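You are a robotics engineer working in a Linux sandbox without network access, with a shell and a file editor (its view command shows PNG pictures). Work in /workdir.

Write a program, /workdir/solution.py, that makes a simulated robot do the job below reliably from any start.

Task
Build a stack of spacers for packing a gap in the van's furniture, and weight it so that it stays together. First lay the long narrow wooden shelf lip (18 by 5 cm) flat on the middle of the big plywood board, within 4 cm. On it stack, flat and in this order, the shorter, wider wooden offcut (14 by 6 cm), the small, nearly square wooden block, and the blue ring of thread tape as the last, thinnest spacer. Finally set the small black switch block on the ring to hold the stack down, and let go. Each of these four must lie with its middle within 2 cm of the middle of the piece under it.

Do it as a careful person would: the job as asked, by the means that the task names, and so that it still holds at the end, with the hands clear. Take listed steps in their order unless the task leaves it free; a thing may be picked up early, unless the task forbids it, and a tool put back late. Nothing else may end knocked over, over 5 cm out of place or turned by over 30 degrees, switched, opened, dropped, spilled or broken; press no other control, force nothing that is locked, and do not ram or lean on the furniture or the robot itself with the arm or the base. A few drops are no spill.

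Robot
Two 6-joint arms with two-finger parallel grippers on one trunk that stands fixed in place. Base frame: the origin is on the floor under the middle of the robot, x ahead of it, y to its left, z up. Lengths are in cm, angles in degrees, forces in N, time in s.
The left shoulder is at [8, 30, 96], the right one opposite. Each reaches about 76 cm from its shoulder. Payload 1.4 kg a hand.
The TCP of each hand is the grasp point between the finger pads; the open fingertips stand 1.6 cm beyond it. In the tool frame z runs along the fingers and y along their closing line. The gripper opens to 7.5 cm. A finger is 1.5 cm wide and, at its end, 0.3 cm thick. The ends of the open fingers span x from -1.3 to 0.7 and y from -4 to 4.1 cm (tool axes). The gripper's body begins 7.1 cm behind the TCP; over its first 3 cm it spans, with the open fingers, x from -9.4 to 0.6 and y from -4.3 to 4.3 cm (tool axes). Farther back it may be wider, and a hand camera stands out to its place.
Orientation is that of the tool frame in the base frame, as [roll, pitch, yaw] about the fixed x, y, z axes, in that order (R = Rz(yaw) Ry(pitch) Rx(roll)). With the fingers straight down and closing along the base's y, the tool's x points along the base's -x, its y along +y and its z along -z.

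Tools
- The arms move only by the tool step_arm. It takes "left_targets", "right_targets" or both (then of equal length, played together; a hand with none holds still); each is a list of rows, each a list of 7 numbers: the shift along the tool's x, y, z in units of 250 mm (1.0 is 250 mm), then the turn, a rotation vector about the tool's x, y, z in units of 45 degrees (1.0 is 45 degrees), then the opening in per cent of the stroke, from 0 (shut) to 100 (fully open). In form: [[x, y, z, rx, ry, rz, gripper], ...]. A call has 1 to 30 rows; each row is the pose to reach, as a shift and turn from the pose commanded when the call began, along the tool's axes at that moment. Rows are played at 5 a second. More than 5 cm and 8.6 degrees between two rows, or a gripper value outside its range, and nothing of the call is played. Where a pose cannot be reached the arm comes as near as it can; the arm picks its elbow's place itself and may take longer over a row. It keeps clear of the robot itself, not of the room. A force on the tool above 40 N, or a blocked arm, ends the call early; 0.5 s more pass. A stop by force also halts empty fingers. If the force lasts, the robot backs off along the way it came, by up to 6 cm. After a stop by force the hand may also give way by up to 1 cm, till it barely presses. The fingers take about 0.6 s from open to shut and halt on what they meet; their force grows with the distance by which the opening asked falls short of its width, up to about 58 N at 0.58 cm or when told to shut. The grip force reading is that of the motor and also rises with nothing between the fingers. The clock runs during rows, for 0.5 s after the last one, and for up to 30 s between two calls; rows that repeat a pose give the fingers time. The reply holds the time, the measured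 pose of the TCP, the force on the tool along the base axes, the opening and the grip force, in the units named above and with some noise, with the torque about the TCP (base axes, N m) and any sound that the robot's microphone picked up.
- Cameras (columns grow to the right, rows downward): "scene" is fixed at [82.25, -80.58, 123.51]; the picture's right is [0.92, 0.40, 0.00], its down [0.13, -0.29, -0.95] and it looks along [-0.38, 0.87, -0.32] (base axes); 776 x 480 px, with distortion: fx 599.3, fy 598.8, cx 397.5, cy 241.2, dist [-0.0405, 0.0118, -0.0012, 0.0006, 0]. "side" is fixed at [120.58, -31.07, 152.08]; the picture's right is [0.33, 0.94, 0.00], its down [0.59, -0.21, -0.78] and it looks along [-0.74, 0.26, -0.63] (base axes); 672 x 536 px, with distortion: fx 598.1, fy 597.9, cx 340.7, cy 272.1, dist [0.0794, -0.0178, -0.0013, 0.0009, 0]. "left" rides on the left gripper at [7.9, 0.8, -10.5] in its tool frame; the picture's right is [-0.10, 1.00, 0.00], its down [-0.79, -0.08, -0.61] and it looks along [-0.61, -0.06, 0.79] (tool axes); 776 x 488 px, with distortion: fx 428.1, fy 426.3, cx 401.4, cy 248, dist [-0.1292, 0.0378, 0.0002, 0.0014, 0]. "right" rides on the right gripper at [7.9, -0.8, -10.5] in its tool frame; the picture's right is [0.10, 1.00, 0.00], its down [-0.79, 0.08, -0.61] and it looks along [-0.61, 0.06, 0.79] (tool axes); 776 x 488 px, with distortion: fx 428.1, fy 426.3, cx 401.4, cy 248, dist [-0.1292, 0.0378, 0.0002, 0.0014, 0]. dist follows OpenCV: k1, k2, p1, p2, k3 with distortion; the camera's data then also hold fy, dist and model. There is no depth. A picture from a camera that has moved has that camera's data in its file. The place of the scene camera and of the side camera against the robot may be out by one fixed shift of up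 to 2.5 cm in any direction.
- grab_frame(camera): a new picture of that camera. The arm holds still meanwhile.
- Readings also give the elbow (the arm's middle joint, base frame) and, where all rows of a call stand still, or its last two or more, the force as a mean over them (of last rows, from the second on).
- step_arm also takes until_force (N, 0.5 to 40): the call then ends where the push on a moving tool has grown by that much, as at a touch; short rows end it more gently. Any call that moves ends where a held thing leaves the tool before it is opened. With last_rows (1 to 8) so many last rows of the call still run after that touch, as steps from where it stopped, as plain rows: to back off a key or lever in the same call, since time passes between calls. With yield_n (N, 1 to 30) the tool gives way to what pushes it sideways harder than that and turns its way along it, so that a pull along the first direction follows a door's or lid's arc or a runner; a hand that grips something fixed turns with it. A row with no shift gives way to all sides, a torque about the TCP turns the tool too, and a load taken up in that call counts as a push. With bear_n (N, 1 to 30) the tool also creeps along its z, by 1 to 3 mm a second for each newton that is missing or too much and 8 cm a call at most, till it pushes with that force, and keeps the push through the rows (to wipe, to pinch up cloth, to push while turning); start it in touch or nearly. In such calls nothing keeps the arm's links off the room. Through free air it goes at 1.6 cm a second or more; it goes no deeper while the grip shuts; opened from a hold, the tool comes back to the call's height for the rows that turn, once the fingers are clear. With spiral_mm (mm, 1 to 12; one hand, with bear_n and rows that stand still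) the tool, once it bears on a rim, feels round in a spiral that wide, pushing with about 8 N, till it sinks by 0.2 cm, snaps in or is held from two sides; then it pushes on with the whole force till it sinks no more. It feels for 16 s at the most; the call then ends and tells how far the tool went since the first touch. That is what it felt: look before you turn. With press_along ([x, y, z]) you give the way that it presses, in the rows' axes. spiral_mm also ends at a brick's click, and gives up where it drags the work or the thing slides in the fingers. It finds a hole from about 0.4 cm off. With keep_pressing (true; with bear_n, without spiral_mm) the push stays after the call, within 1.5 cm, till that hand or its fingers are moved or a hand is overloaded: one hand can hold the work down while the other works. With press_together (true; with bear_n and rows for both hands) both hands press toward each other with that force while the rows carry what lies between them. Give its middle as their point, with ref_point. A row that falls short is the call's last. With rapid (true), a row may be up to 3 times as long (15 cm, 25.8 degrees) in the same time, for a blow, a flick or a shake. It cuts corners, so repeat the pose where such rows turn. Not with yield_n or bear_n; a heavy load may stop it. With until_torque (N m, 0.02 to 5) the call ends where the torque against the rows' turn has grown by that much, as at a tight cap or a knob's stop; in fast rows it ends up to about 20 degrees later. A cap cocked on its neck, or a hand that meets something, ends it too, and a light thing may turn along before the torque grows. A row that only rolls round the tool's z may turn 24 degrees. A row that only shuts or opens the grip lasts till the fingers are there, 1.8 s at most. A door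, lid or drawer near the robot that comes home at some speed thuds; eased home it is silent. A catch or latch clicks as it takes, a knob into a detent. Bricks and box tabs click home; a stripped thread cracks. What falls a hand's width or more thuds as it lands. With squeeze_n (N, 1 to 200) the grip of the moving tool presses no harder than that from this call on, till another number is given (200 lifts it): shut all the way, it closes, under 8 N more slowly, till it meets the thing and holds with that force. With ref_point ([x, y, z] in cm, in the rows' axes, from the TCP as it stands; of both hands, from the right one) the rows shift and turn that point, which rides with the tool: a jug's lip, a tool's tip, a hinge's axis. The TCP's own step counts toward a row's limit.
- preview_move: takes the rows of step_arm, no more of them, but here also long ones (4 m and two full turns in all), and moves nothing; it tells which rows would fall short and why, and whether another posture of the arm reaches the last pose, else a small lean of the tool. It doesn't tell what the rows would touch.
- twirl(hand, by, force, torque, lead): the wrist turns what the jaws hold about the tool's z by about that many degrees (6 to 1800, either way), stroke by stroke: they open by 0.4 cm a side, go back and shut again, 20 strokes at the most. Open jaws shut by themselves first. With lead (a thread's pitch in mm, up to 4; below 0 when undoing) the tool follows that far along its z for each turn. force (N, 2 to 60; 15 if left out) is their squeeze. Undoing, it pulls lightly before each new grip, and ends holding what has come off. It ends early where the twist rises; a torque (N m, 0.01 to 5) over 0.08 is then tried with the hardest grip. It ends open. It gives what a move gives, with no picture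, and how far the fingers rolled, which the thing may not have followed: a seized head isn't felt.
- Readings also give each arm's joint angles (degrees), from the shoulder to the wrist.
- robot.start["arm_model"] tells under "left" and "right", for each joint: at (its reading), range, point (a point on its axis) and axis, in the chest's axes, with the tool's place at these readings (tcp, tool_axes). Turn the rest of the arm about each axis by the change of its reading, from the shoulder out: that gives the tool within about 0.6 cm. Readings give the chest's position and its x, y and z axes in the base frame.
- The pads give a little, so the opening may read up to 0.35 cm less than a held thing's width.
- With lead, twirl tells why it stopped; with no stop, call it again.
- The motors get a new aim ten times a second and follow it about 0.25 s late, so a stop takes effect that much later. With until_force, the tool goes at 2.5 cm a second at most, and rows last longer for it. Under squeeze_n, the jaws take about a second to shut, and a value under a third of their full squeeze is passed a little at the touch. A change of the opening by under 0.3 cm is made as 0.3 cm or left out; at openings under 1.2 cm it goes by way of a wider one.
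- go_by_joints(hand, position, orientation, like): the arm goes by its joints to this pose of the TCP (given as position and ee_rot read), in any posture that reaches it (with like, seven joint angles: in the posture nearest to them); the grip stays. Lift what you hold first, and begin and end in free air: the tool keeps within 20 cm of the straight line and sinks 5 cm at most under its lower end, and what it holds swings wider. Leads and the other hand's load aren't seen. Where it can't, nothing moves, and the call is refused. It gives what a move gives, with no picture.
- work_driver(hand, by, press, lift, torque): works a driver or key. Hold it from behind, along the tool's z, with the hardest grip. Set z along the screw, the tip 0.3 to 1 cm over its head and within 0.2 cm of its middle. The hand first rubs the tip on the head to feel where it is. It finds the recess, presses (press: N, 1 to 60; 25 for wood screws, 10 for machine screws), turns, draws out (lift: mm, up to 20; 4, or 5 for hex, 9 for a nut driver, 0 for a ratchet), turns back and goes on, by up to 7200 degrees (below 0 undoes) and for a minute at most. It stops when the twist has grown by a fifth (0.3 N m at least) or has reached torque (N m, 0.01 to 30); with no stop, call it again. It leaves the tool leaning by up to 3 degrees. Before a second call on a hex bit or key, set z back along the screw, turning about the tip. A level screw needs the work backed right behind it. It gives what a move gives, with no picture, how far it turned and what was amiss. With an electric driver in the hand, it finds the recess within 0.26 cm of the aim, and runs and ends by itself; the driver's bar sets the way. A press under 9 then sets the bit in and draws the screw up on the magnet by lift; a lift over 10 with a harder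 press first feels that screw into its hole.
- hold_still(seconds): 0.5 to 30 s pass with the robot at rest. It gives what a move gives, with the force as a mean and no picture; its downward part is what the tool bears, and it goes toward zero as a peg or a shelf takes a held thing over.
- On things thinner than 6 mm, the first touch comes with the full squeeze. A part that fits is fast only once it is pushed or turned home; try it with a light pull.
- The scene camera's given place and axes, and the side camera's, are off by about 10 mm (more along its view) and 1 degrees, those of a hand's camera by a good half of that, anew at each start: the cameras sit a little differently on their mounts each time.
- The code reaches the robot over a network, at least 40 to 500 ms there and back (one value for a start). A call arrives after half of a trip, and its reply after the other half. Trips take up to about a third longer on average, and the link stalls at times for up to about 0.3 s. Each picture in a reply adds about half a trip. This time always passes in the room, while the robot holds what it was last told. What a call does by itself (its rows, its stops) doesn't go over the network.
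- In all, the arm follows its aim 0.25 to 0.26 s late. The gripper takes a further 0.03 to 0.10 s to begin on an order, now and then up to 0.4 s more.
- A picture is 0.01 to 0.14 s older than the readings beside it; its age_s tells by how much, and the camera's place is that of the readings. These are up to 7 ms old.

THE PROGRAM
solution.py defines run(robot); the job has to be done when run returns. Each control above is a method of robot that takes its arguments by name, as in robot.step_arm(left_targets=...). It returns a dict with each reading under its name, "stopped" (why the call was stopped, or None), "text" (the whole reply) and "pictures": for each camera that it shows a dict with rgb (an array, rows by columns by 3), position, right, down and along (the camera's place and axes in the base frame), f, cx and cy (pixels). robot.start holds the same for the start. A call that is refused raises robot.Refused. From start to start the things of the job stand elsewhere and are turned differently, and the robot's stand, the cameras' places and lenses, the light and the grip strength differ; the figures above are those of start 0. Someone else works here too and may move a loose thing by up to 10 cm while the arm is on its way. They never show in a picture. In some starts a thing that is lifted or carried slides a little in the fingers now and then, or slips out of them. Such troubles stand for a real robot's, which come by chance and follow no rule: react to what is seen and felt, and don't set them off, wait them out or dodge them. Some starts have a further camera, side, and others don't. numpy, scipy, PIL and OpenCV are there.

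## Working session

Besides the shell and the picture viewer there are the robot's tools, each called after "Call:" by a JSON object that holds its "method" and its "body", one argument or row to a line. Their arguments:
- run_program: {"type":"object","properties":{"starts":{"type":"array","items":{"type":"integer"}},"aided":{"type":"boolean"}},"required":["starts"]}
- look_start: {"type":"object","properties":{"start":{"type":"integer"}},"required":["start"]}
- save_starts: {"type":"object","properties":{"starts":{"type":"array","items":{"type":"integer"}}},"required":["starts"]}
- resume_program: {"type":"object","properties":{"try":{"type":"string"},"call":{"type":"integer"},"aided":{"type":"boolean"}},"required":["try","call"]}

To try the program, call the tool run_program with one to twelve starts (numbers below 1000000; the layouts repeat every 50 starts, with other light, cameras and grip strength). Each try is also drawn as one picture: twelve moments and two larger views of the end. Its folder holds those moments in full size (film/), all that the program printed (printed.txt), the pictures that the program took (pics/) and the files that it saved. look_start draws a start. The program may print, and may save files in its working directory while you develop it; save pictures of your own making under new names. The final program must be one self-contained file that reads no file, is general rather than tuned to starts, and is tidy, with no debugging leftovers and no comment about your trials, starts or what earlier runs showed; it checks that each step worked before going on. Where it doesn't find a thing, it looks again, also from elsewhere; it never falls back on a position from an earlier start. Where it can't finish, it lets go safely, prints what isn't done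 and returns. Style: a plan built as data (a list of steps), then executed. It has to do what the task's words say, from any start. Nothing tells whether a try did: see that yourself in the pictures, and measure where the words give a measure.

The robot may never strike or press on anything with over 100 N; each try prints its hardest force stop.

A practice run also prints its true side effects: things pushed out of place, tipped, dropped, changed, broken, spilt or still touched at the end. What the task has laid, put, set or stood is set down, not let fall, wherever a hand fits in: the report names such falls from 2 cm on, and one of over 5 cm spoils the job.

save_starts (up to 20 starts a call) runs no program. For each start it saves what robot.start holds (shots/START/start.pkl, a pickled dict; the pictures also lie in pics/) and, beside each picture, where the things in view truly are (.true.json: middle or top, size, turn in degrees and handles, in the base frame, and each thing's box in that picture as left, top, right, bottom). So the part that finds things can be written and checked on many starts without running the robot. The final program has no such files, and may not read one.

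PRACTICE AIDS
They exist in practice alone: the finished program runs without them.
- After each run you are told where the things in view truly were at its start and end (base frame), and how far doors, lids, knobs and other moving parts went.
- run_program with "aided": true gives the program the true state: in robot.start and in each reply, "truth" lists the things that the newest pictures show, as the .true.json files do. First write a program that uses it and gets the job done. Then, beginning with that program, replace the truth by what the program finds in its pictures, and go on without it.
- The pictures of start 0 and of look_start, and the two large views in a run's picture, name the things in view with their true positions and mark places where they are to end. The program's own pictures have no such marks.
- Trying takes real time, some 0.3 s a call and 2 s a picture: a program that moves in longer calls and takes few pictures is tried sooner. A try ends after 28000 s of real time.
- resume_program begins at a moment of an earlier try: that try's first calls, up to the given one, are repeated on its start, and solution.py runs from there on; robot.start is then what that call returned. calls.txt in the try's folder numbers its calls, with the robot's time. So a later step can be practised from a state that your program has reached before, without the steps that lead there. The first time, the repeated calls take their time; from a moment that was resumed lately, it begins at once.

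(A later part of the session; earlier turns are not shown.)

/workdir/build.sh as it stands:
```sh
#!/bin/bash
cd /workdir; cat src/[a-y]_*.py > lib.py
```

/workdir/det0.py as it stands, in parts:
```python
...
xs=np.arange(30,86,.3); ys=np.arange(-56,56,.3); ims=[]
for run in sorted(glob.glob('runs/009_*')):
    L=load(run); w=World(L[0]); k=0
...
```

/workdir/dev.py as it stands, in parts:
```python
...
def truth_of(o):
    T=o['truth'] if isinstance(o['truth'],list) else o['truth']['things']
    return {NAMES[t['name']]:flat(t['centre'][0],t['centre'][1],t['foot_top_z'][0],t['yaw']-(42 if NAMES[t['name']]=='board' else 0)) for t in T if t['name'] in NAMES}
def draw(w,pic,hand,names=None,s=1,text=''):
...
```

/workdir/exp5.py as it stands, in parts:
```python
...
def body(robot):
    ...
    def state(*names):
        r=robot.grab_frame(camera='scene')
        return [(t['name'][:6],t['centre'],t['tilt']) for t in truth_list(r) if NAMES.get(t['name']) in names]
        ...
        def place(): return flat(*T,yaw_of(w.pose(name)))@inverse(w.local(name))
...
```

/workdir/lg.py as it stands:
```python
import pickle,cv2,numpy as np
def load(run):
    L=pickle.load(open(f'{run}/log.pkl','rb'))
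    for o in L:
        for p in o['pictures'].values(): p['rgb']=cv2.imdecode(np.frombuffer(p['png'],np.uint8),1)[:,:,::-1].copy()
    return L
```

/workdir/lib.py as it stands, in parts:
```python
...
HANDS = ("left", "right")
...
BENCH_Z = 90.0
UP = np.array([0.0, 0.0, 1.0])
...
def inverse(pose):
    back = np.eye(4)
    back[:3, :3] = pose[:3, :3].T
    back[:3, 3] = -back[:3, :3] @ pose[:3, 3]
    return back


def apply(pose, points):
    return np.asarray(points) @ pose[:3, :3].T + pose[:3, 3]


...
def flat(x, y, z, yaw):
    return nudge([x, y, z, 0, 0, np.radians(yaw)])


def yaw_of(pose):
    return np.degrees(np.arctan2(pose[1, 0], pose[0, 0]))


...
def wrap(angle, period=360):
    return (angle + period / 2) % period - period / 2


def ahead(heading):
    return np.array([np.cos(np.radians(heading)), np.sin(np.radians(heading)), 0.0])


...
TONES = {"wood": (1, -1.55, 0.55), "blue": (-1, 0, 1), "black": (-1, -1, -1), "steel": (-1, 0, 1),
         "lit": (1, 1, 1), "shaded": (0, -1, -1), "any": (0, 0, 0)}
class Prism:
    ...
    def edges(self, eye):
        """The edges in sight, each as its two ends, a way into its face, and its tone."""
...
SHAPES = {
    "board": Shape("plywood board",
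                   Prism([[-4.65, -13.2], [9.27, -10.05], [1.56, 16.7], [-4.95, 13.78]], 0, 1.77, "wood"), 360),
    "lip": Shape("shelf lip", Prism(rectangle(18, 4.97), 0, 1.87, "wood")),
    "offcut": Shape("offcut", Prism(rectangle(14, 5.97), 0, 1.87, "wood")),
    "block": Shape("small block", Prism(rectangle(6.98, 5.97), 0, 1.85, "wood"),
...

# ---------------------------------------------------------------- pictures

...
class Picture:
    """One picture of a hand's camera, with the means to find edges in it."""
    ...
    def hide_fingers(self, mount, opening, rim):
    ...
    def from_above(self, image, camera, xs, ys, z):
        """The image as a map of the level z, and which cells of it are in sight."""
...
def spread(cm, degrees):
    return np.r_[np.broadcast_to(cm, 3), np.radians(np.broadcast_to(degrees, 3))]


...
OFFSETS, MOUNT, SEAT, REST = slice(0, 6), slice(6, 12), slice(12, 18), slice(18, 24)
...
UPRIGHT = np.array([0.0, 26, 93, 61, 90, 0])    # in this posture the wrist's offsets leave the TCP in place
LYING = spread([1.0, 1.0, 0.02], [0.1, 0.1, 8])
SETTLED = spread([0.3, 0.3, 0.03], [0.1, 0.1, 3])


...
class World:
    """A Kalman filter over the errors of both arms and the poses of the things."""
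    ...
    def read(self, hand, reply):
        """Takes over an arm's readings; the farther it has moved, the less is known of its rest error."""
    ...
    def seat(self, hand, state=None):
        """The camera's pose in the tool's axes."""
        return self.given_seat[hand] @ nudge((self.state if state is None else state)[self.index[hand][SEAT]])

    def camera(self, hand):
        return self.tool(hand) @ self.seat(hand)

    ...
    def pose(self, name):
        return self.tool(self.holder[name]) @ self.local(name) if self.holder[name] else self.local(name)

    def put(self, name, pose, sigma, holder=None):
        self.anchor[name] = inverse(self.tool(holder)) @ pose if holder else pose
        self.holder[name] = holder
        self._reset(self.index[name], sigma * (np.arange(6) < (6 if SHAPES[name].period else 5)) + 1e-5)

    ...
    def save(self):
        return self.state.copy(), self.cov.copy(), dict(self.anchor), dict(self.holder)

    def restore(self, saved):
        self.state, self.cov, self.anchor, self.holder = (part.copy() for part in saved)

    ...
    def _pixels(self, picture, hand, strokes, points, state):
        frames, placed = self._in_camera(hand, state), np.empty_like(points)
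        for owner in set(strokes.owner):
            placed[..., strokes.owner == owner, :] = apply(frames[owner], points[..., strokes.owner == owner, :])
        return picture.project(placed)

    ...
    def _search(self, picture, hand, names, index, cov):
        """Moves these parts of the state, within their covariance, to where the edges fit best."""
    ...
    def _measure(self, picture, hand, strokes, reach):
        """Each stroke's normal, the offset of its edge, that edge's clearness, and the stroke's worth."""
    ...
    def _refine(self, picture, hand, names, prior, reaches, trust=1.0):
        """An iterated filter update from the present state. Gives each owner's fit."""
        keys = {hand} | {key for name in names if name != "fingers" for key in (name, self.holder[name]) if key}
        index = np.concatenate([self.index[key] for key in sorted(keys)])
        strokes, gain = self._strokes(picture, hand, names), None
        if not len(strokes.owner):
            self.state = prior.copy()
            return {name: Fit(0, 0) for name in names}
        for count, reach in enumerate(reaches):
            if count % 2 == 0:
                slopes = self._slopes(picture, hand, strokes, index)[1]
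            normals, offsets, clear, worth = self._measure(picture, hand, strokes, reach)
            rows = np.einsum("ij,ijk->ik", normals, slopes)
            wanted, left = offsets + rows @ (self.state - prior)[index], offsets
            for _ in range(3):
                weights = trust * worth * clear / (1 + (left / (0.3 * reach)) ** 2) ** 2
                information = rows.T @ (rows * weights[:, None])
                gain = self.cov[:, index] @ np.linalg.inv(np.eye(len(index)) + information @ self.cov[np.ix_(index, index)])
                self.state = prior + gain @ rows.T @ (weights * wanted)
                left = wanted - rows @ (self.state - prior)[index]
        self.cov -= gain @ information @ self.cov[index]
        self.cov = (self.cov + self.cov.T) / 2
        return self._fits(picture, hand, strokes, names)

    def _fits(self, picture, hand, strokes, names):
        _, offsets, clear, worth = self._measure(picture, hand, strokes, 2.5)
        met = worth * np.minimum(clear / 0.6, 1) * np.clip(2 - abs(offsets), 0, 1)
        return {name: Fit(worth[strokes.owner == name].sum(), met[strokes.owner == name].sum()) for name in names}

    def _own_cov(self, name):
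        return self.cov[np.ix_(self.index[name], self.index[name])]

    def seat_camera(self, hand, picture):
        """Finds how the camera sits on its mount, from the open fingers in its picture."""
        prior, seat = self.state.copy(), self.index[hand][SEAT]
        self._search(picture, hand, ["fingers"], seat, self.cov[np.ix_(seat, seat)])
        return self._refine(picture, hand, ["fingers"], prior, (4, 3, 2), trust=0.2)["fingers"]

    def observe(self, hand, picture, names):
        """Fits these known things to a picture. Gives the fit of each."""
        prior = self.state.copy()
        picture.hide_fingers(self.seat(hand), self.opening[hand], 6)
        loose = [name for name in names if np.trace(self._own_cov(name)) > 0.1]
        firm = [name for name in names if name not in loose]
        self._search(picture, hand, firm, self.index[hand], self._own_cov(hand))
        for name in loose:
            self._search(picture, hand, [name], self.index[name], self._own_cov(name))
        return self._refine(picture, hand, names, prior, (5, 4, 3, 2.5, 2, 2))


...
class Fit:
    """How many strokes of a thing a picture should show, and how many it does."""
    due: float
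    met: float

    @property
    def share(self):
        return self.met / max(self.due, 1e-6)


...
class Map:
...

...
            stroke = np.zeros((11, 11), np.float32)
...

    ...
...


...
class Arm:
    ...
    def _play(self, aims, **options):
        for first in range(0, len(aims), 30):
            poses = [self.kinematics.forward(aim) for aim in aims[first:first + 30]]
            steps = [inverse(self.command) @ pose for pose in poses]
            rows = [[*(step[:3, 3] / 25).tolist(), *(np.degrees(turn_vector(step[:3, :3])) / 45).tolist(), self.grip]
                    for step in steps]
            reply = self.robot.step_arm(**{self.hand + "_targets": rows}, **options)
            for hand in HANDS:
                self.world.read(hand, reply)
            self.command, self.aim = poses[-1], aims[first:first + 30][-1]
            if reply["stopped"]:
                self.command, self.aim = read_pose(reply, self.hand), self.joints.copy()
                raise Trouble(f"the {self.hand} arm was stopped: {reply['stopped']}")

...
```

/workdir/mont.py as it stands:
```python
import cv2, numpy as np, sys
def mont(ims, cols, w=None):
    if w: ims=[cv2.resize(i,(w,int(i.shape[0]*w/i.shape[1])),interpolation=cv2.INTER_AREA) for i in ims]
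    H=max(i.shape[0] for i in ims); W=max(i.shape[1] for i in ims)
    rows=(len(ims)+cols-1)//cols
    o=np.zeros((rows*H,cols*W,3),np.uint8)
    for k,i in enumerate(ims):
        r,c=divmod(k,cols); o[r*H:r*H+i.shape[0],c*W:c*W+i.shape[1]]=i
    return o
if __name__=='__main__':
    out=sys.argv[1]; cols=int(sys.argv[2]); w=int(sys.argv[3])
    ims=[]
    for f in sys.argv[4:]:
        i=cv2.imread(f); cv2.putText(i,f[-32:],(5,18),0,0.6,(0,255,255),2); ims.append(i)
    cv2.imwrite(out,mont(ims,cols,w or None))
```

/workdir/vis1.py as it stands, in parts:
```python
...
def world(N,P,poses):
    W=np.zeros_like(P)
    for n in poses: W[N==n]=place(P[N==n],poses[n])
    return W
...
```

View /workdir/v/a.png

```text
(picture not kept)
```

```bash
cd /workdir && cat > src/e_finding.py <<'E'


# ---------------------------------------------------------------- finding things

CELL = 0.3
MAP_X, MAP_Y = np.arange(27, 84, CELL), np.arange(-57, 57, CELL)


class Map:
    """A picture as a map of one level, with the means to try an outline at every place."""

    def __init__(self, picture, camera, z):
        self.z, self.whiten = z, picture.whiten
        self.log, self.seen = picture.from_above(picture.log, camera, MAP_X, MAP_Y, z)
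        self.clear = cv2.erode(self.seen.astype(np.uint8), np.ones((3, 3))).astype(np.float32)
        even = cv2.transform(self.log, picture.whiten)
        self.slopes = [cv2.Sobel(even, -1, 1 - dx, dx) / 8 * self.clear[..., None] for dx in (1, 0)]
        self.edges = {}

    def edge(self, heading):
        """How clear an edge runs through each cell along this heading."""
        heading = 5 * round(heading / 5) % 180
        if heading not in self.edges:
            x, y = ahead(heading)[:2]
            stroke = np.zeros((11, 11), np.float32)
            for step in np.linspace(-4, 4, 33):
                stroke[round(5 + step * x), round(5 + step * y)] += 1 / 33
            across = cv2.filter2D(cv2.addWeighted(self.slopes[0], -y, self.slopes[1], x, 0), -1, stroke)
            square = cv2.transform(across * across, np.ones((1, 3), np.float32))
            edge = cv2.GaussianBlur(cv2.dilate(square / (square + 30), np.ones((2, 2))), (0, 0), 0.8)
            self.edges[heading] = np.pad((edge - 0.7 * cv2.blur(edge, (17, 17))) * self.clear, 70)
        return self.edges[heading]

    def outline_score(self, outline):
        total, count = np.zeros(self.seen.shape, np.float32), 0
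        for a, b in zip(outline, np.roll(outline, -1, axis=0)):
            pieces = max(np.linalg.norm(b - a) / 2.2, 1e-3)
            edge = self.edge(np.degrees(np.arctan2(*(b - a)[::-1])))
            for share in (np.arange(np.ceil(pieces)) + 0.5) / np.ceil(pieces):
                x, y = 70 + np.rint((a + share * (b - a)) / CELL).astype(int)
                total += edge[x:x + len(MAP_X), y:y + len(MAP_Y)] * (pieces / np.ceil(pieces))
            count += pieces
        return total / count

    def contrast(self, outline, tone):
        """By how much more of this tone there is inside the outline than round it."""
        size = int(np.linalg.norm(outline, axis=1).max() / CELL) + 8
        inside = np.zeros((2 * size + 1,) * 2, np.uint8)
        cv2.fillPoly(inside, [np.rint(outline[:, ::-1] / CELL + size).astype(np.int32)], 1)
        around = cv2.dilate(inside, np.ones((13, 13))) - cv2.dilate(inside, np.ones((5, 5)))
        shade, means = self.log @ np.float32(TONES[tone]) * self.clear, []
        for mask in (inside, around):
            mask = mask.astype(np.float32) / mask.sum()
            means.append(cv2.filter2D(shade, -1, mask) / (cv2.filter2D(self.clear, -1, mask) + 1e-3))
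        return means[0] - means[1]
E
./build.sh && cat > det1.py <<'E'
from dev import *
# contrast statistics at true places
rows={n:[] for n in SHAPES}
for run in sorted(glob.glob('runs/009_*')):
    L=load(run); w=World(L[0]); k=0; T=truth_of(L[0])
    for o in L[1:]:
        if o['call']=='step_arm': [w.read(h,o) for h in HANDS]; continue
        k+=1
        if k not in (2,6): continue
        T.update(truth_of(o))
        h=list(o['pictures'])[0]; pic=Picture(o['pictures'][h]); w.seat_camera(h,pic)
        for n in T: w.put(n,T[n],spread(.05,.3)*[1,1,.3,.3,.3,1])
        f=w.observe(h,pic,list(T))
        line=f'{run[-3:]} {h[0]} '
        for n,S in SHAPES.items():
            t0=time.time(); m=Map(pic,w.camera(h),90+S.body.high); P=w.pose(n)
            ol=S.body.outline@P[:2,:2].T
            sc=m.outline_score(ol); ct=m.contrast(ol,S.body.tone)
            i,j=round((P[0,3]-MAP_X[0])/CELL),round((P[1,3]-MAP_Y[0])/CELL)
            line+=f'| {n[:3]} {f[n].share:.2f}/{f[n].due:2.0f} e{sc[i-1:i+2,j-1:j+2].max():.2f} c{ct[i,j]:5.2f} '
        print(line)
E
OMP_NUM_THREADS=1 python3 det1.py
```

```text
110 l | boa 0.99/43 e0.52 c 0.06 | lip 1.00/21 e0.32 c 0.01 | off 1.00/21 e0.56 c 0.02 | blo 1.00/ 9 e0.28 c 0.03 | rin 0.93/11 e0.50 c 0.68 | swi 0.99/ 8 e0.60 c 1.65 
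110 r | boa 1.00/38 e0.56 c 0.07 | lip 1.00/22 e0.53 c 0.02 | off 1.00/22 e0.59 c 0.03 | blo 1.00/20 e0.52 c 0.02 | rin 0.79/10 e0.47 c 0.91 | swi 1.00/ 5 e0.61 c 1.54 
112 l | boa 1.00/45 e0.53 c 0.06 | lip 0.98/30 e0.56 c 0.03 | off 1.00/22 e0.57 c 0.02 | blo 1.00/12 e0.37 c 0.02 | rin 0.92/11 e0.47 c 0.69 | swi 0.92/ 8 e0.56 c 1.75 
112 r | boa 1.00/39 e0.56 c 0.06 | lip 1.00/25 e0.54 c 0.02 | off 1.00/24 e0.62 c 0.03 | blo 1.00/18 e0.51 c 0.02 | rin 0.73/ 8 e0.36 c 0.83 | swi 0.99/ 6 e0.58 c 1.39 
115 l | boa 1.00/40 e0.50 c 0.06 | lip 1.00/31 e0.59 c 0.03 | off 1.00/23 e0.58 c 0.02 | blo 1.00/ 1 e0.00 c 0.01 | rin 0.84/11 e0.46 c 0.67 | swi 0.78/ 9 e0.59 c 2.02 
115 r | boa 1.00/36 e0.49 c 0.06 | lip 1.00/26 e0.55 c 0.03 | off 1.00/27 e0.58 c 0.02 | blo 0.99/19 e0.54 c 0.03 | rin 0.87/11 e0.46 c 0.93 | swi 0.00/ 0 e0.00 c13.33 
126 l | boa 0.99/42 e0.55 c 0.06 | lip 1.00/21 e0.35 c 0.01 | off 1.00/20 e0.59 c 0.02 | blo 1.00/18 e0.53 c 0.02 | rin 0.95/10 e0.49 c 0.69 | swi 0.97/ 8 e0.58 c 1.66 
126 r | boa 1.00/39 e0.54 c 0.07 | lip 0.99/23 e0.52 c 0.02 | off 1.00/23 e0.58 c 0.03 | blo 0.96/20 e0.51 c 0.02 | rin 0.74/ 9 e0.35 c 0.90 | swi 0.88/ 4 e0.57 c 1.73 
130 l | boa 1.00/37 e0.50 c 0.06 | lip 0.89/33 e0.59 c 0.02 | off 1.00/12 e0.40 c 0.02 | blo 0.00/ 0 e0.00 c-0.00 | rin 0.95/11 e0.48 c 0.62 | swi 0.82/ 9 e0.59 c 1.72 
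130 r | boa 1.00/41 e0.53 c 0.07 | lip 1.00/24 e0.60 c 0.02 | off 0.97/29 e0.59 c 0.03 | blo 1.00/14 e0.46 c 0.03 | rin 0.97/11 e0.47 c 0.89 | swi 0.66/ 3 e0.30 c 2.04 
135 l | boa 1.00/42 e0.48 c 0.05 | lip 0.99/29 e0.56 c 0.03 | off 1.00/20 e0.51 c 0.01 | blo 0.98/13 e0.34 c 0.02 | rin 0.96/ 9 e0.36 c 0.54 | swi 0.99/ 8 e0.59 c 1.25 
135 r | boa 1.00/37 e0.49 c 0.05 | lip 1.00/13 e0.38 c 0.03 | off 1.00/20 e0.42 c 0.01 | blo 1.00/20 e0.51 c 0.02 | rin 0.93/11 e0.47 c 0.85 | swi 1.00/ 5 e0.43 c 1.54 
139 l | boa 0.99/36 e0.48 c 0.05 | lip 0.97/30 e0.60 c 0.02 | off 1.00/10 e0.37 c 0.02 | blo 0.00/ 0 e0.00 c-0.00 | rin 0.91/11 e0.48 c 0.60 | swi 0.72/ 9 e0.58 c 1.70 
139 r | boa 1.00/40 e0.52 c 0.06 | lip 1.00/22 e0.57 c 0.02 | off 1.00/29 e0.59 c 0.03 | blo 1.00/12 e0.48 c 0.03 | rin 0.95/11 e0.47 c 0.86 | swi 0.66/ 3 e0.29 c 2.00 
158 l | boa 1.00/41 e0.49 c 0.05 | lip 0.99/29 e0.55 c 0.02 | off 1.00/21 e0.52 c 0.01 | blo 1.00/13 e0.39 c 0.02 | rin 0.92/ 9 e0.41 c 0.54 | swi 0.94/ 8 e0.58 c 1.24 
158 r | boa 1.00/36 e0.46 c 0.05 | lip 1.00/16 e0.46 c 0.03 | off 1.00/27 e0.58 c 0.02 | blo 1.00/21 e0.51 c 0.02 | rin 0.77/11 e0.48 c 0.86 | swi 0.89/ 5 e0.47 c 1.70 
```

```bash
cd /workdir && python3 - <<'E'
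import re
s=open('src/e_finding.py').read()
s=s.replace('''MAP_X, MAP_Y = np.arange(27, 84, CELL), np.arange(-57, 57, CELL)
''','''MAP_X, MAP_Y = np.arange(27, 84, CELL), np.arange(-57, 57, CELL)
LEAST_CONTRAST = {"wood": 0.02, "blue": 0.5, "black": 1.2}
''')
s=s.replace('''        self.z, self.whiten = z, picture.whiten
''','')
s=s.replace('''            means.append(cv2.filter2D(shade, -1, mask) / (cv2.filter2D(self.clear, -1, mask) + 1e-3))
        return means[0] - means[1]
''','''            share = cv2.filter2D(self.clear, -1, mask)
            means.append(np.where(share > 0.3, cv2.filter2D(shade, -1, mask) / (share + 1e-6), np.nan))
        return np.nan_to_num(means[0] - means[1]) / LEAST_CONTRAST[tone]

    def places(self, shape, free):
        """The best places for a thing among the free cells, each as score, x, y and yaw."""
        best, yaws = np.full(self.seen.shape, -1.0), np.zeros(self.seen.shape)
        for yaw in range(0, shape.period or 1, 5):
            outline = shape.body.outline @ flat(0, 0, 0, yaw)[:2, :2].T
            if yaw % 15 == 0:
                contrast = self.contrast(outline, shape.body.tone).clip(-1, 1)
            score = np.where(free & (contrast > 0.2), self.outline_score(outline) + 0.25 * contrast, -1)
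            best, yaws = np.maximum(best, score), np.where(score > best, yaw, yaws)
        peaks = np.argwhere((best > 0.4) & (best == cv2.dilate(best, np.ones((9, 9)))))
        return sorted(((best[i, j], MAP_X[i], MAP_Y[j], yaws[i, j]) for i, j in peaks), reverse=True)[:4]


def bench_edge(picture, camera):
    """The x at which the bright bench top begins, or None."""
    red, seen = picture.from_above(picture.log[..., 0].copy(), camera, MAP_X, MAP_Y, BENCH_Z)
    rise, seen = red[2:] - red[:-2], seen[2:] & seen[:-2]
    steps = [np.median(row[kept]) if kept.sum() > 80 else 0 for row, kept in zip(rise, seen)]
    return MAP_X[1 + np.argmax(steps)] if max(steps) > 0.15 else None


def find(world, hand, picture, name, under=None):
    """Looks for a thing that lies on the bench, or on another thing. Gives whether it is there."""
    shape, z = SHAPES[name], world.pose(under)[2, 3] + SHAPES[under].body.high if under else BENCH_Z
    cells = np.stack(np.meshgrid(MAP_X, MAP_Y, [z + 0.9], indexing="ij"), axis=-1)[:, :, 0]
    free = np.ones(cells.shape[:2], bool)
    for other in world.anchor:
        points = apply(inverse(world.pose(other)), cells - 1.5 * UP * (other == under))
        distance = SHAPES[other].body.distance(points)
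        free &= distance < 1 if other == under else distance > 0.5
    saved, best = world.save(), (0, world.save())
    for score, x, y, yaw in Map(picture, world.camera(hand), z + shape.body.high).places(shape, free):
        world.put(name, flat(x, y, z, yaw), ANYWHERE)
        fit = world.fit_one(hand, picture, name, LYING, (9, 7, 5, 4, 3, 2.5, 2, 2))
        if DEBUG: print("   ", name, round(score, 2), round(x, 1), round(y, 1), yaw, fit)
        if fit.convinces(name) and fit.met > best[0]:
            best = fit.met, world.save()
        world.restore(saved)
    world.restore(best[1])
    return name in world.anchor
''')
open('src/e_finding.py','w').write(s)
s=open('src/d_world.py').read()
s=s.replace('''LYING = spread([1.0, 1.0, 0.02], [0.1, 0.1, 8])
SETTLED = spread([0.3, 0.3, 0.03], [0.1, 0.1, 3])
''','''
# How little may be known of a thing's pose.
ANYWHERE = spread([6, 6, 0.02], [0.1, 0.1, 20])
LYING = spread([0.6, 0.6, 0], [0, 0, 4])
DEBUG = False
''')
s=s.replace('''    def observe(self, hand, picture, names):''','''    def fit_one(self, hand, picture, name, sigma, reaches=(5, 4, 3, 2.5, 2, 2)):
        """Fits one thing to a picture, from where it fits best within sigma."""
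        prior = self.state.copy()
        self._search(picture, hand, [name], self.index[name], np.diag(sigma ** 2))
        return self._refine(picture, hand, [name], prior, reaches)[name]

    def observe(self, hand, picture, names):''')
s=s.replace('''        return {name: Fit(worth[strokes.owner == name].sum(), met[strokes.owner == name].sum()) for name in names}''',
'''        whole = self._measure_length(picture, hand, strokes)
        return {name: Fit(*(part[strokes.owner == name].sum() for part in (whole, worth, met))) for name in names}''')
s=s.replace('''        _, offsets, clear, worth = self._measure(picture, hand, strokes, 2.5)
        met = worth * np.minimum(clear / 0.6, 1) * np.clip(2 - abs(offsets), 0, 1)
        whole = self._measure_length(picture, hand, strokes)
''','''        _, offsets, clear, worth = self._measure(picture, hand, strokes, 2.5)
        met = worth * np.minimum(clear / 0.6, 1) * np.clip(2 - abs(offsets), 0, 1)
        a, b = self._pixels(picture, hand, strokes, np.array([strokes.a, strokes.b]), self.state)
        whole = np.minimum(np.linalg.norm(b - a, axis=1) / 20, 1)
''')
s=s.replace('Fit(0, 0) for name','Fit(0, 0, 0) for name')
s=s.replace('''    """How many strokes of a thing a picture should show, and how many it does."""
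    due: float''','''    """How many strokes of a thing face the camera, how many the picture should show, and how many it does."""
    whole: float
    due: float''')
s+='''
    def convinces(self, name):
        wooden = SHAPES[name].body.tone == "wood"
        return self.due > max(0.65 * self.whole, 4) and self.share > (0.85 if wooden else 0.65)
'''
open('src/d_world.py','w').write(s)
E
./build.sh && cat > det2.py <<'E'
from dev import *
import lib
lib.DEBUG=len(sys.argv)>2
for run in sorted(glob.glob('runs/009_*'+(sys.argv[1] if len(sys.argv)>1 else ''))):
    L=load(run); T=truth_of(L[0]); shots=[]; last=None
    for o in L[1:]:
        if o['call']=='step_arm': last=o; continue
        shots.append((last,o)); T.update(truth_of(o))
    for first in (1,5):
      w=World(L[0])
      for k in (first,6-first,0,4):
        r,o=shots[k]; [w.read(h,r) for h in HANDS]; t0=time.time()
        h=list(o['pictures'])[0]; pic=Picture(o['pictures'][h]); fs=w.seat_camera(h,pic); pic.hide_fingers(w.seat(h),7.5,6)
        f=w.observe(h,pic,list(w.anchor)) if w.anchor else {}
        new=[n for n in SHAPES if n not in w.anchor and find(w,h,pic,n)]
        e=bench_edge(pic,w.camera(h))
        if k in (first,6-first) or new:
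            print(run[-3:],h[0],f'fing {fs.share:.2f}','old',' '.join(f'{n[:3]}{x.share:.2f}' for n,x in f.items() if x.due>4),'new',[n[:3] for n in new],'edge',e and round(e-T['ring'][0,3],1),f'{time.time()-t0:.1f}s')
      print('    err',' '.join(f"{n[:3]} {(w.pose(n)-T[n])[:2,3]} {wrap(yaw_of(w.pose(n))-yaw_of(T[n]),SHAPES[n].period or 1):.0f}" for n in w.anchor), 'MISSING' if len(w.anchor)<6 else '')
E
OMP_NUM_THREADS=1 python3 det2.py
```

```text
110 l fing 0.55 old  new ['boa', 'off', 'rin', 'swi'] edge -7.1 2.8s
110 r fing 0.74 old boa1.00 off1.00 rin0.79 swi1.00 new ['lip', 'blo'] edge -5.9 1.1s
    err boa [ 0.13 -0.06] -0 off [ 0.1 -0.1] -0 rin [ 0.07 -0.05] -0 swi [ 0.03 -0.04] -0 lip [ 0.19 -0.05] 0 blo [ 0.1  -0.09] -0 
110 r fing 0.75 old  new ['boa', 'off', 'rin'] edge -7.7 2.8s
110 l fing 0.55 old boa0.50 off0.45 rin0.63 new ['swi'] edge None 1.5s
    err boa [-1.37 -3.05] 2 off [ 0.35 -2.67] -0 rin [-8.78 31.56] -0 swi [-0.04 -1.46] -4 MISSING
112 l fing 0.55 old  new ['boa', 'lip', 'rin', 'swi'] edge -5.6 3.0s
112 r fing 0.52 old boa0.44 lip0.35 rin0.40 swi0.59 new ['off', 'blo'] edge -6.2 1.1s
    err boa [0.92 1.2 ] 1 lip [-0.06  0.04] 2 rin [ 0.73 -0.22] 0 swi [ 0.42 -0.01] 0 off [-0.28  1.24] -2 blo [0.39 1.29] -2 
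112 r fing 0.54 old  new ['boa', 'lip', 'off', 'blo', 'rin', 'swi'] edge -5.6 2.9s
112 l fing 0.54 old boa0.57 lip0.99 off0.78 blo0.49 rin0.66 new [] edge -5.3 0.2s
    err boa [0.13 0.52] 0 lip [-0.13  0.48] 1 off [0.22 0.49] 0 blo [0.13 0.39] 0 rin [-9.95 34.02] -0 swi [ -9.43 -29.69] 84 
115 l fing 0.96 old  new ['boa', 'lip', 'off', 'rin', 'swi'] edge -6.1 2.9s
115 r fing 1.00 old boa0.39 lip0.16 off0.62 rin0.41 swi0.45 new [] edge -5.2 0.7s
    err boa [0.68 0.44] 1 lip [-0.13  0.36] 1 off [1.28 0.31] 1 rin [0.62 0.22] 0 swi [31.89 -9.1 ] 2 MISSING
115 r fing 1.00 old  new ['boa', 'lip', 'off', 'blo', 'rin', 'swi'] edge -5.8 2.9s
115 l fing 0.96 old boa0.69 lip0.85 off0.72 rin0.37 swi0.52 new [] edge -6.1 0.2s
    err boa [0.21 0.01] -0 lip [0.16 0.08] -0 off [ 0.22 -0.03] 0 blo [ 0.18 -0.02] 0 rin [0.19 0.05] 0 swi [ 23.41 -13.76] -4 
126 l fing 0.75 old  new ['off', 'blo', 'rin', 'swi'] edge -5.9 2.8s
126 r fing 0.60 old off1.00 blo0.96 rin0.74 new ['boa', 'lip'] edge -6.5 1.6s
    err off [0.25 0.2 ] 0 blo [0.13 0.16] 0 rin [0.09 0.2 ] -0 swi [-0.1   0.08] 0 boa [0.13 0.21] 0 lip [-0.05  0.16] 1 
126 r fing 0.43 old  new ['boa', 'lip', 'off', 'blo', 'rin', 'swi'] edge -6.8 2.9s
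126 l fing 0.74 old boa0.50 lip0.46 off0.23 blo0.30 rin0.25 swi0.26 new [] edge None 0.2s
    err boa [-1.96  2.42] 4 lip [-4.21  2.24] 5 off [0.22 2.04] 4 blo [-1.15  1.48] 4 rin [-2.09  1.56] 0 swi [ -8.42 -55.35] 4 
130 l fing 0.88 old  new ['boa', 'lip', 'rin', 'swi'] edge -6.1 2.8s
130 r fing 0.81 old boa0.52 lip0.87 rin0.53 swi0.50 new [] edge None 1.1s
130 r fing 0.84 old boa0.88 rin0.28 swi0.37 new ['blo'] edge -5.5 1.1s
    err boa [0.39 0.47] 1 lip [-0.12  0.43] 1 rin [0.35 0.4 ] -0 swi [32.33 -8.6 ] -67 blo [ 0.42 -0.07] 2 MISSING
130 r fing 0.81 old  new ['boa', 'lip', 'off', 'rin', 'swi'] edge -5.8 2.9s
130 l fing 0.82 old boa1.00 lip0.88 off1.00 rin0.95 swi0.69 new [] edge -6.4 0.6s
130 r fing 0.79 old boa1.00 off0.96 rin0.87 new ['blo'] edge -6.1 0.7s
    err boa [-0.04 -0.1 ] 0 lip [-0.08 -0.04] -0 off [-0.02 -0.13] -0 rin [-0.07 -0.08] -0 swi [ 23.61 -13.74] -22 blo [-0.03 -0.17] -0 
135 l fing 0.86 old  new ['boa', 'lip', 'off', 'blo', 'rin', 'swi'] edge -6.8 2.9s
135 r fing 0.96 old boa1.00 lip0.99 off1.00 blo1.00 swi0.96 new [] edge -7.1 0.2s
    err boa [ 0.03 -0.07] -0 lip [0.07 0.04] 0 off [-0.17 -0.09] -0 blo [-0.06 -0.04] -0 rin [-9.53 47.8 ] 0 swi [0.08 0.02] 0 
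135 r fing 0.96 old  new ['boa', 'off', 'blo', 'rin', 'swi'] edge -6.5 2.8s
135 l fing 0.86 old boa1.00 off1.00 blo0.95 rin0.96 swi0.59 new ['lip'] edge -6.8 0.7s
    err boa [ 0.01 -0.09] -0 off [-0.18 -0.12] -0 blo [-0.08 -0.06] -0 rin [-0.05 -0.02] 0 swi [-0.8  -0.66] 87 lip [ 0.07 -0.01] 0 
139 l fing 0.98 old  new ['boa', 'lip', 'rin', 'swi'] edge -6.1 2.8s
139 r fing 0.98 old boa1.00 lip1.00 rin0.95 new ['off'] edge -5.8 1.1s
139 r fing 0.98 old boa1.00 off0.94 new ['blo'] edge -6.1 0.6s
    err boa [ 0.05 -0.09] 0 lip [ 0.13 -0.01] 0 rin [ 0.02 -0.08] -0 swi [-0.04 -0.03] 0 off [ 0.06 -0.1 ] -0 blo [ 0.06 -0.14] -1 
139 r fing 0.99 old  new ['boa', 'lip', 'off', 'rin', 'swi'] edge -5.8 2.9s
139 l fing 0.98 old boa0.99 lip1.00 off1.00 rin0.91 swi0.53 new [] edge -6.1 0.6s
139 r fing 0.98 old boa1.00 off0.94 new ['blo'] edge -6.1 0.7s
    err boa [ 0.05 -0.06] 0 lip [0.05 0.01] 0 off [ 0.1  -0.12] 0 rin [ 0.02 -0.07] -0 swi [ 22.52 -13.99] -3 blo [ 0.06 -0.14] -0 
158 l fing 0.87 old  new ['boa', 'lip', 'off', 'blo', 'rin', 'swi'] edge -5.9 2.9s
158 r fing 0.82 old boa1.00 lip1.00 off1.00 blo1.00 rin0.75 swi0.56 new [] edge -5.9 0.2s
    err boa [ 0.   -0.25] -0 lip [ 0.04 -0.14] 0 off [-0.07 -0.25] -0 blo [-0.04 -0.24] -0 rin [-0.03 -0.21] 0 swi [ 0.07 -0.15] -0 
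158 r fing 0.83 old  new ['boa', 'lip', 'off', 'blo', 'rin', 'swi'] edge -5.3 2.8s
158 l fing 0.88 old boa1.00 lip0.99 off1.00 blo1.00 rin0.93 swi0.67 new [] edge -5.9 0.2s
    err boa [ 0.02 -0.23] -0 lip [ 0.04 -0.15] 0 off [-0.02 -0.26] -0 blo [-0.   -0.24] -0 rin [-0.01 -0.21] -0 swi [ -9.65 -44.1 ] 0 
```

```bash
cd /workdir && cat > det3.py <<'E'
from dev import *
ims=[]
for run,k in (('112',1),('115',1),('126',5),('110',5)):
    L=load(glob.glob('runs/009_*'+run)[0]); T=truth_of(L[0]); shots=[]
    for o in L[1:]:
        if o['call']=='step_arm': last=o; continue
        shots.append((last,o)); T.update(truth_of(o))
    w=World(L[0]); r,o=shots[k]; [w.read(h,r) for h in HANDS]
    h=list(o['pictures'])[0]; pic=Picture(o['pictures'][h]); fs=w.seat_camera(h,pic); pic.hide_fingers(w.seat(h),7.5,6)
    for n in SHAPES:
        find(w,h,pic,n); print(run,n,w.state[w.index[h]][[3,4,5]],w.state[w.index[h]][SEAT]*[1,1,1,57,57,57], np.sqrt(np.diag(w._own_cov(h)))[[3,4,5]])
    ims.append(draw(w,pic,h))
cv2.imwrite('v/a.png',mont(ims,2))
E
OMP_NUM_THREADS=1 python3 det3.py
```

```text
112 board [ 2.29 -0.33 -0.67] [ 0.26 -0.08 -0.8  -0.01  0.01 -0.03] [1.33 1.03 2.19]
112 lip [ 2.07 -0.6   0.12] [ 0.26 -0.09 -0.78 -0.01  0.01 -0.06] [1.27 0.93 1.78]
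112 offcut [ 2.07 -0.6   0.12] [ 0.26 -0.09 -0.78 -0.01  0.01 -0.06] [1.27 0.93 1.78]
112 block [ 2.07 -0.6   0.12] [ 0.26 -0.09 -0.78 -0.01  0.01 -0.06] [1.27 0.93 1.78]
112 ring [ 2.12 -0.57  0.17] [ 0.26 -0.09 -0.78 -0.    0.01 -0.06] [1.25 0.92 1.76]
112 switch [ 2.09 -0.59  0.14] [ 0.26 -0.09 -0.78 -0.01  0.01 -0.06] [1.24 0.91 1.73]
115 board [ 2.16  0.59 -1.91] [-0.48 -0.32 -0.14  0.06 -0.04  0.2 ] [1.25 1.01 2.06]
115 lip [ 2.14  0.7  -2.28] [-0.48 -0.32 -0.14  0.06 -0.05  0.21] [1.23 0.94 1.76]
115 offcut [ 2.2   0.75 -2.3 ] [-0.48 -0.32 -0.14  0.06 -0.05  0.21] [1.19 0.9  1.69]
115 block [ 2.2   0.75 -2.3 ] [-0.48 -0.32 -0.14  0.06 -0.05  0.21] [1.19 0.9  1.69]
115 ring [ 2.2   0.75 -2.3 ] [-0.48 -0.32 -0.14  0.06 -0.05  0.21] [1.18 0.89 1.67]
115 switch [ 2.24  0.78 -2.24] [-0.48 -0.32 -0.14  0.06 -0.05  0.2 ] [1.15 0.87 1.63]
126 board [-0.5  -0.64  1.05] [ 0.31  0.01 -1.1  -0.02  0.02 -0.02] [1.22 1.   2.02]
126 lip [-0.49 -0.65  1.09] [ 0.31  0.01 -1.1  -0.02  0.02 -0.01] [1.18 0.94 1.83]
126 offcut [-0.45 -0.7   1.37] [ 0.31 -0.   -1.06 -0.01  0.01 -0.02] [1.16 0.92 1.72]
126 block [-0.45 -0.7   1.35] [ 0.31 -0.   -1.08 -0.02  0.01 -0.01] [1.14 0.91 1.69]
126 ring [-0.45 -0.71  1.34] [ 0.31  0.   -1.08 -0.02  0.01 -0.01] [1.13 0.9  1.67]
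126 switch [-0.45 -0.74  1.23] [ 0.31  0.01 -1.11 -0.03  0.02 -0.01] [1.12 0.89 1.64]
110 board [ 0.44 -0.9   1.18] [-0.07 -0.35 -0.48 -0.   -0.02 -0.06] [1.22 1.08 2.11]
110 lip [ 0.44 -0.9   1.18] [-0.07 -0.35 -0.48 -0.   -0.02 -0.06] [1.22 1.08 2.11]
110 offcut [ 0.45 -0.8   0.82] [-0.07 -0.35 -0.49 -0.   -0.02 -0.05] [1.19 1.02 1.87]
110 block [ 0.45 -0.8   0.82] [-0.07 -0.35 -0.49 -0.   -0.02 -0.05] [1.19 1.02 1.87]
110 ring [ 0.43 -0.81  0.8 ] [-0.07 -0.35 -0.49 -0.   -0.02 -0.05] [1.15 0.97 1.8 ]
110 switch [ 0.43 -0.81  0.8 ] [-0.07 -0.35 -0.49 -0.   -0.02 -0.05] [1.15 0.97 1.8 ]
```

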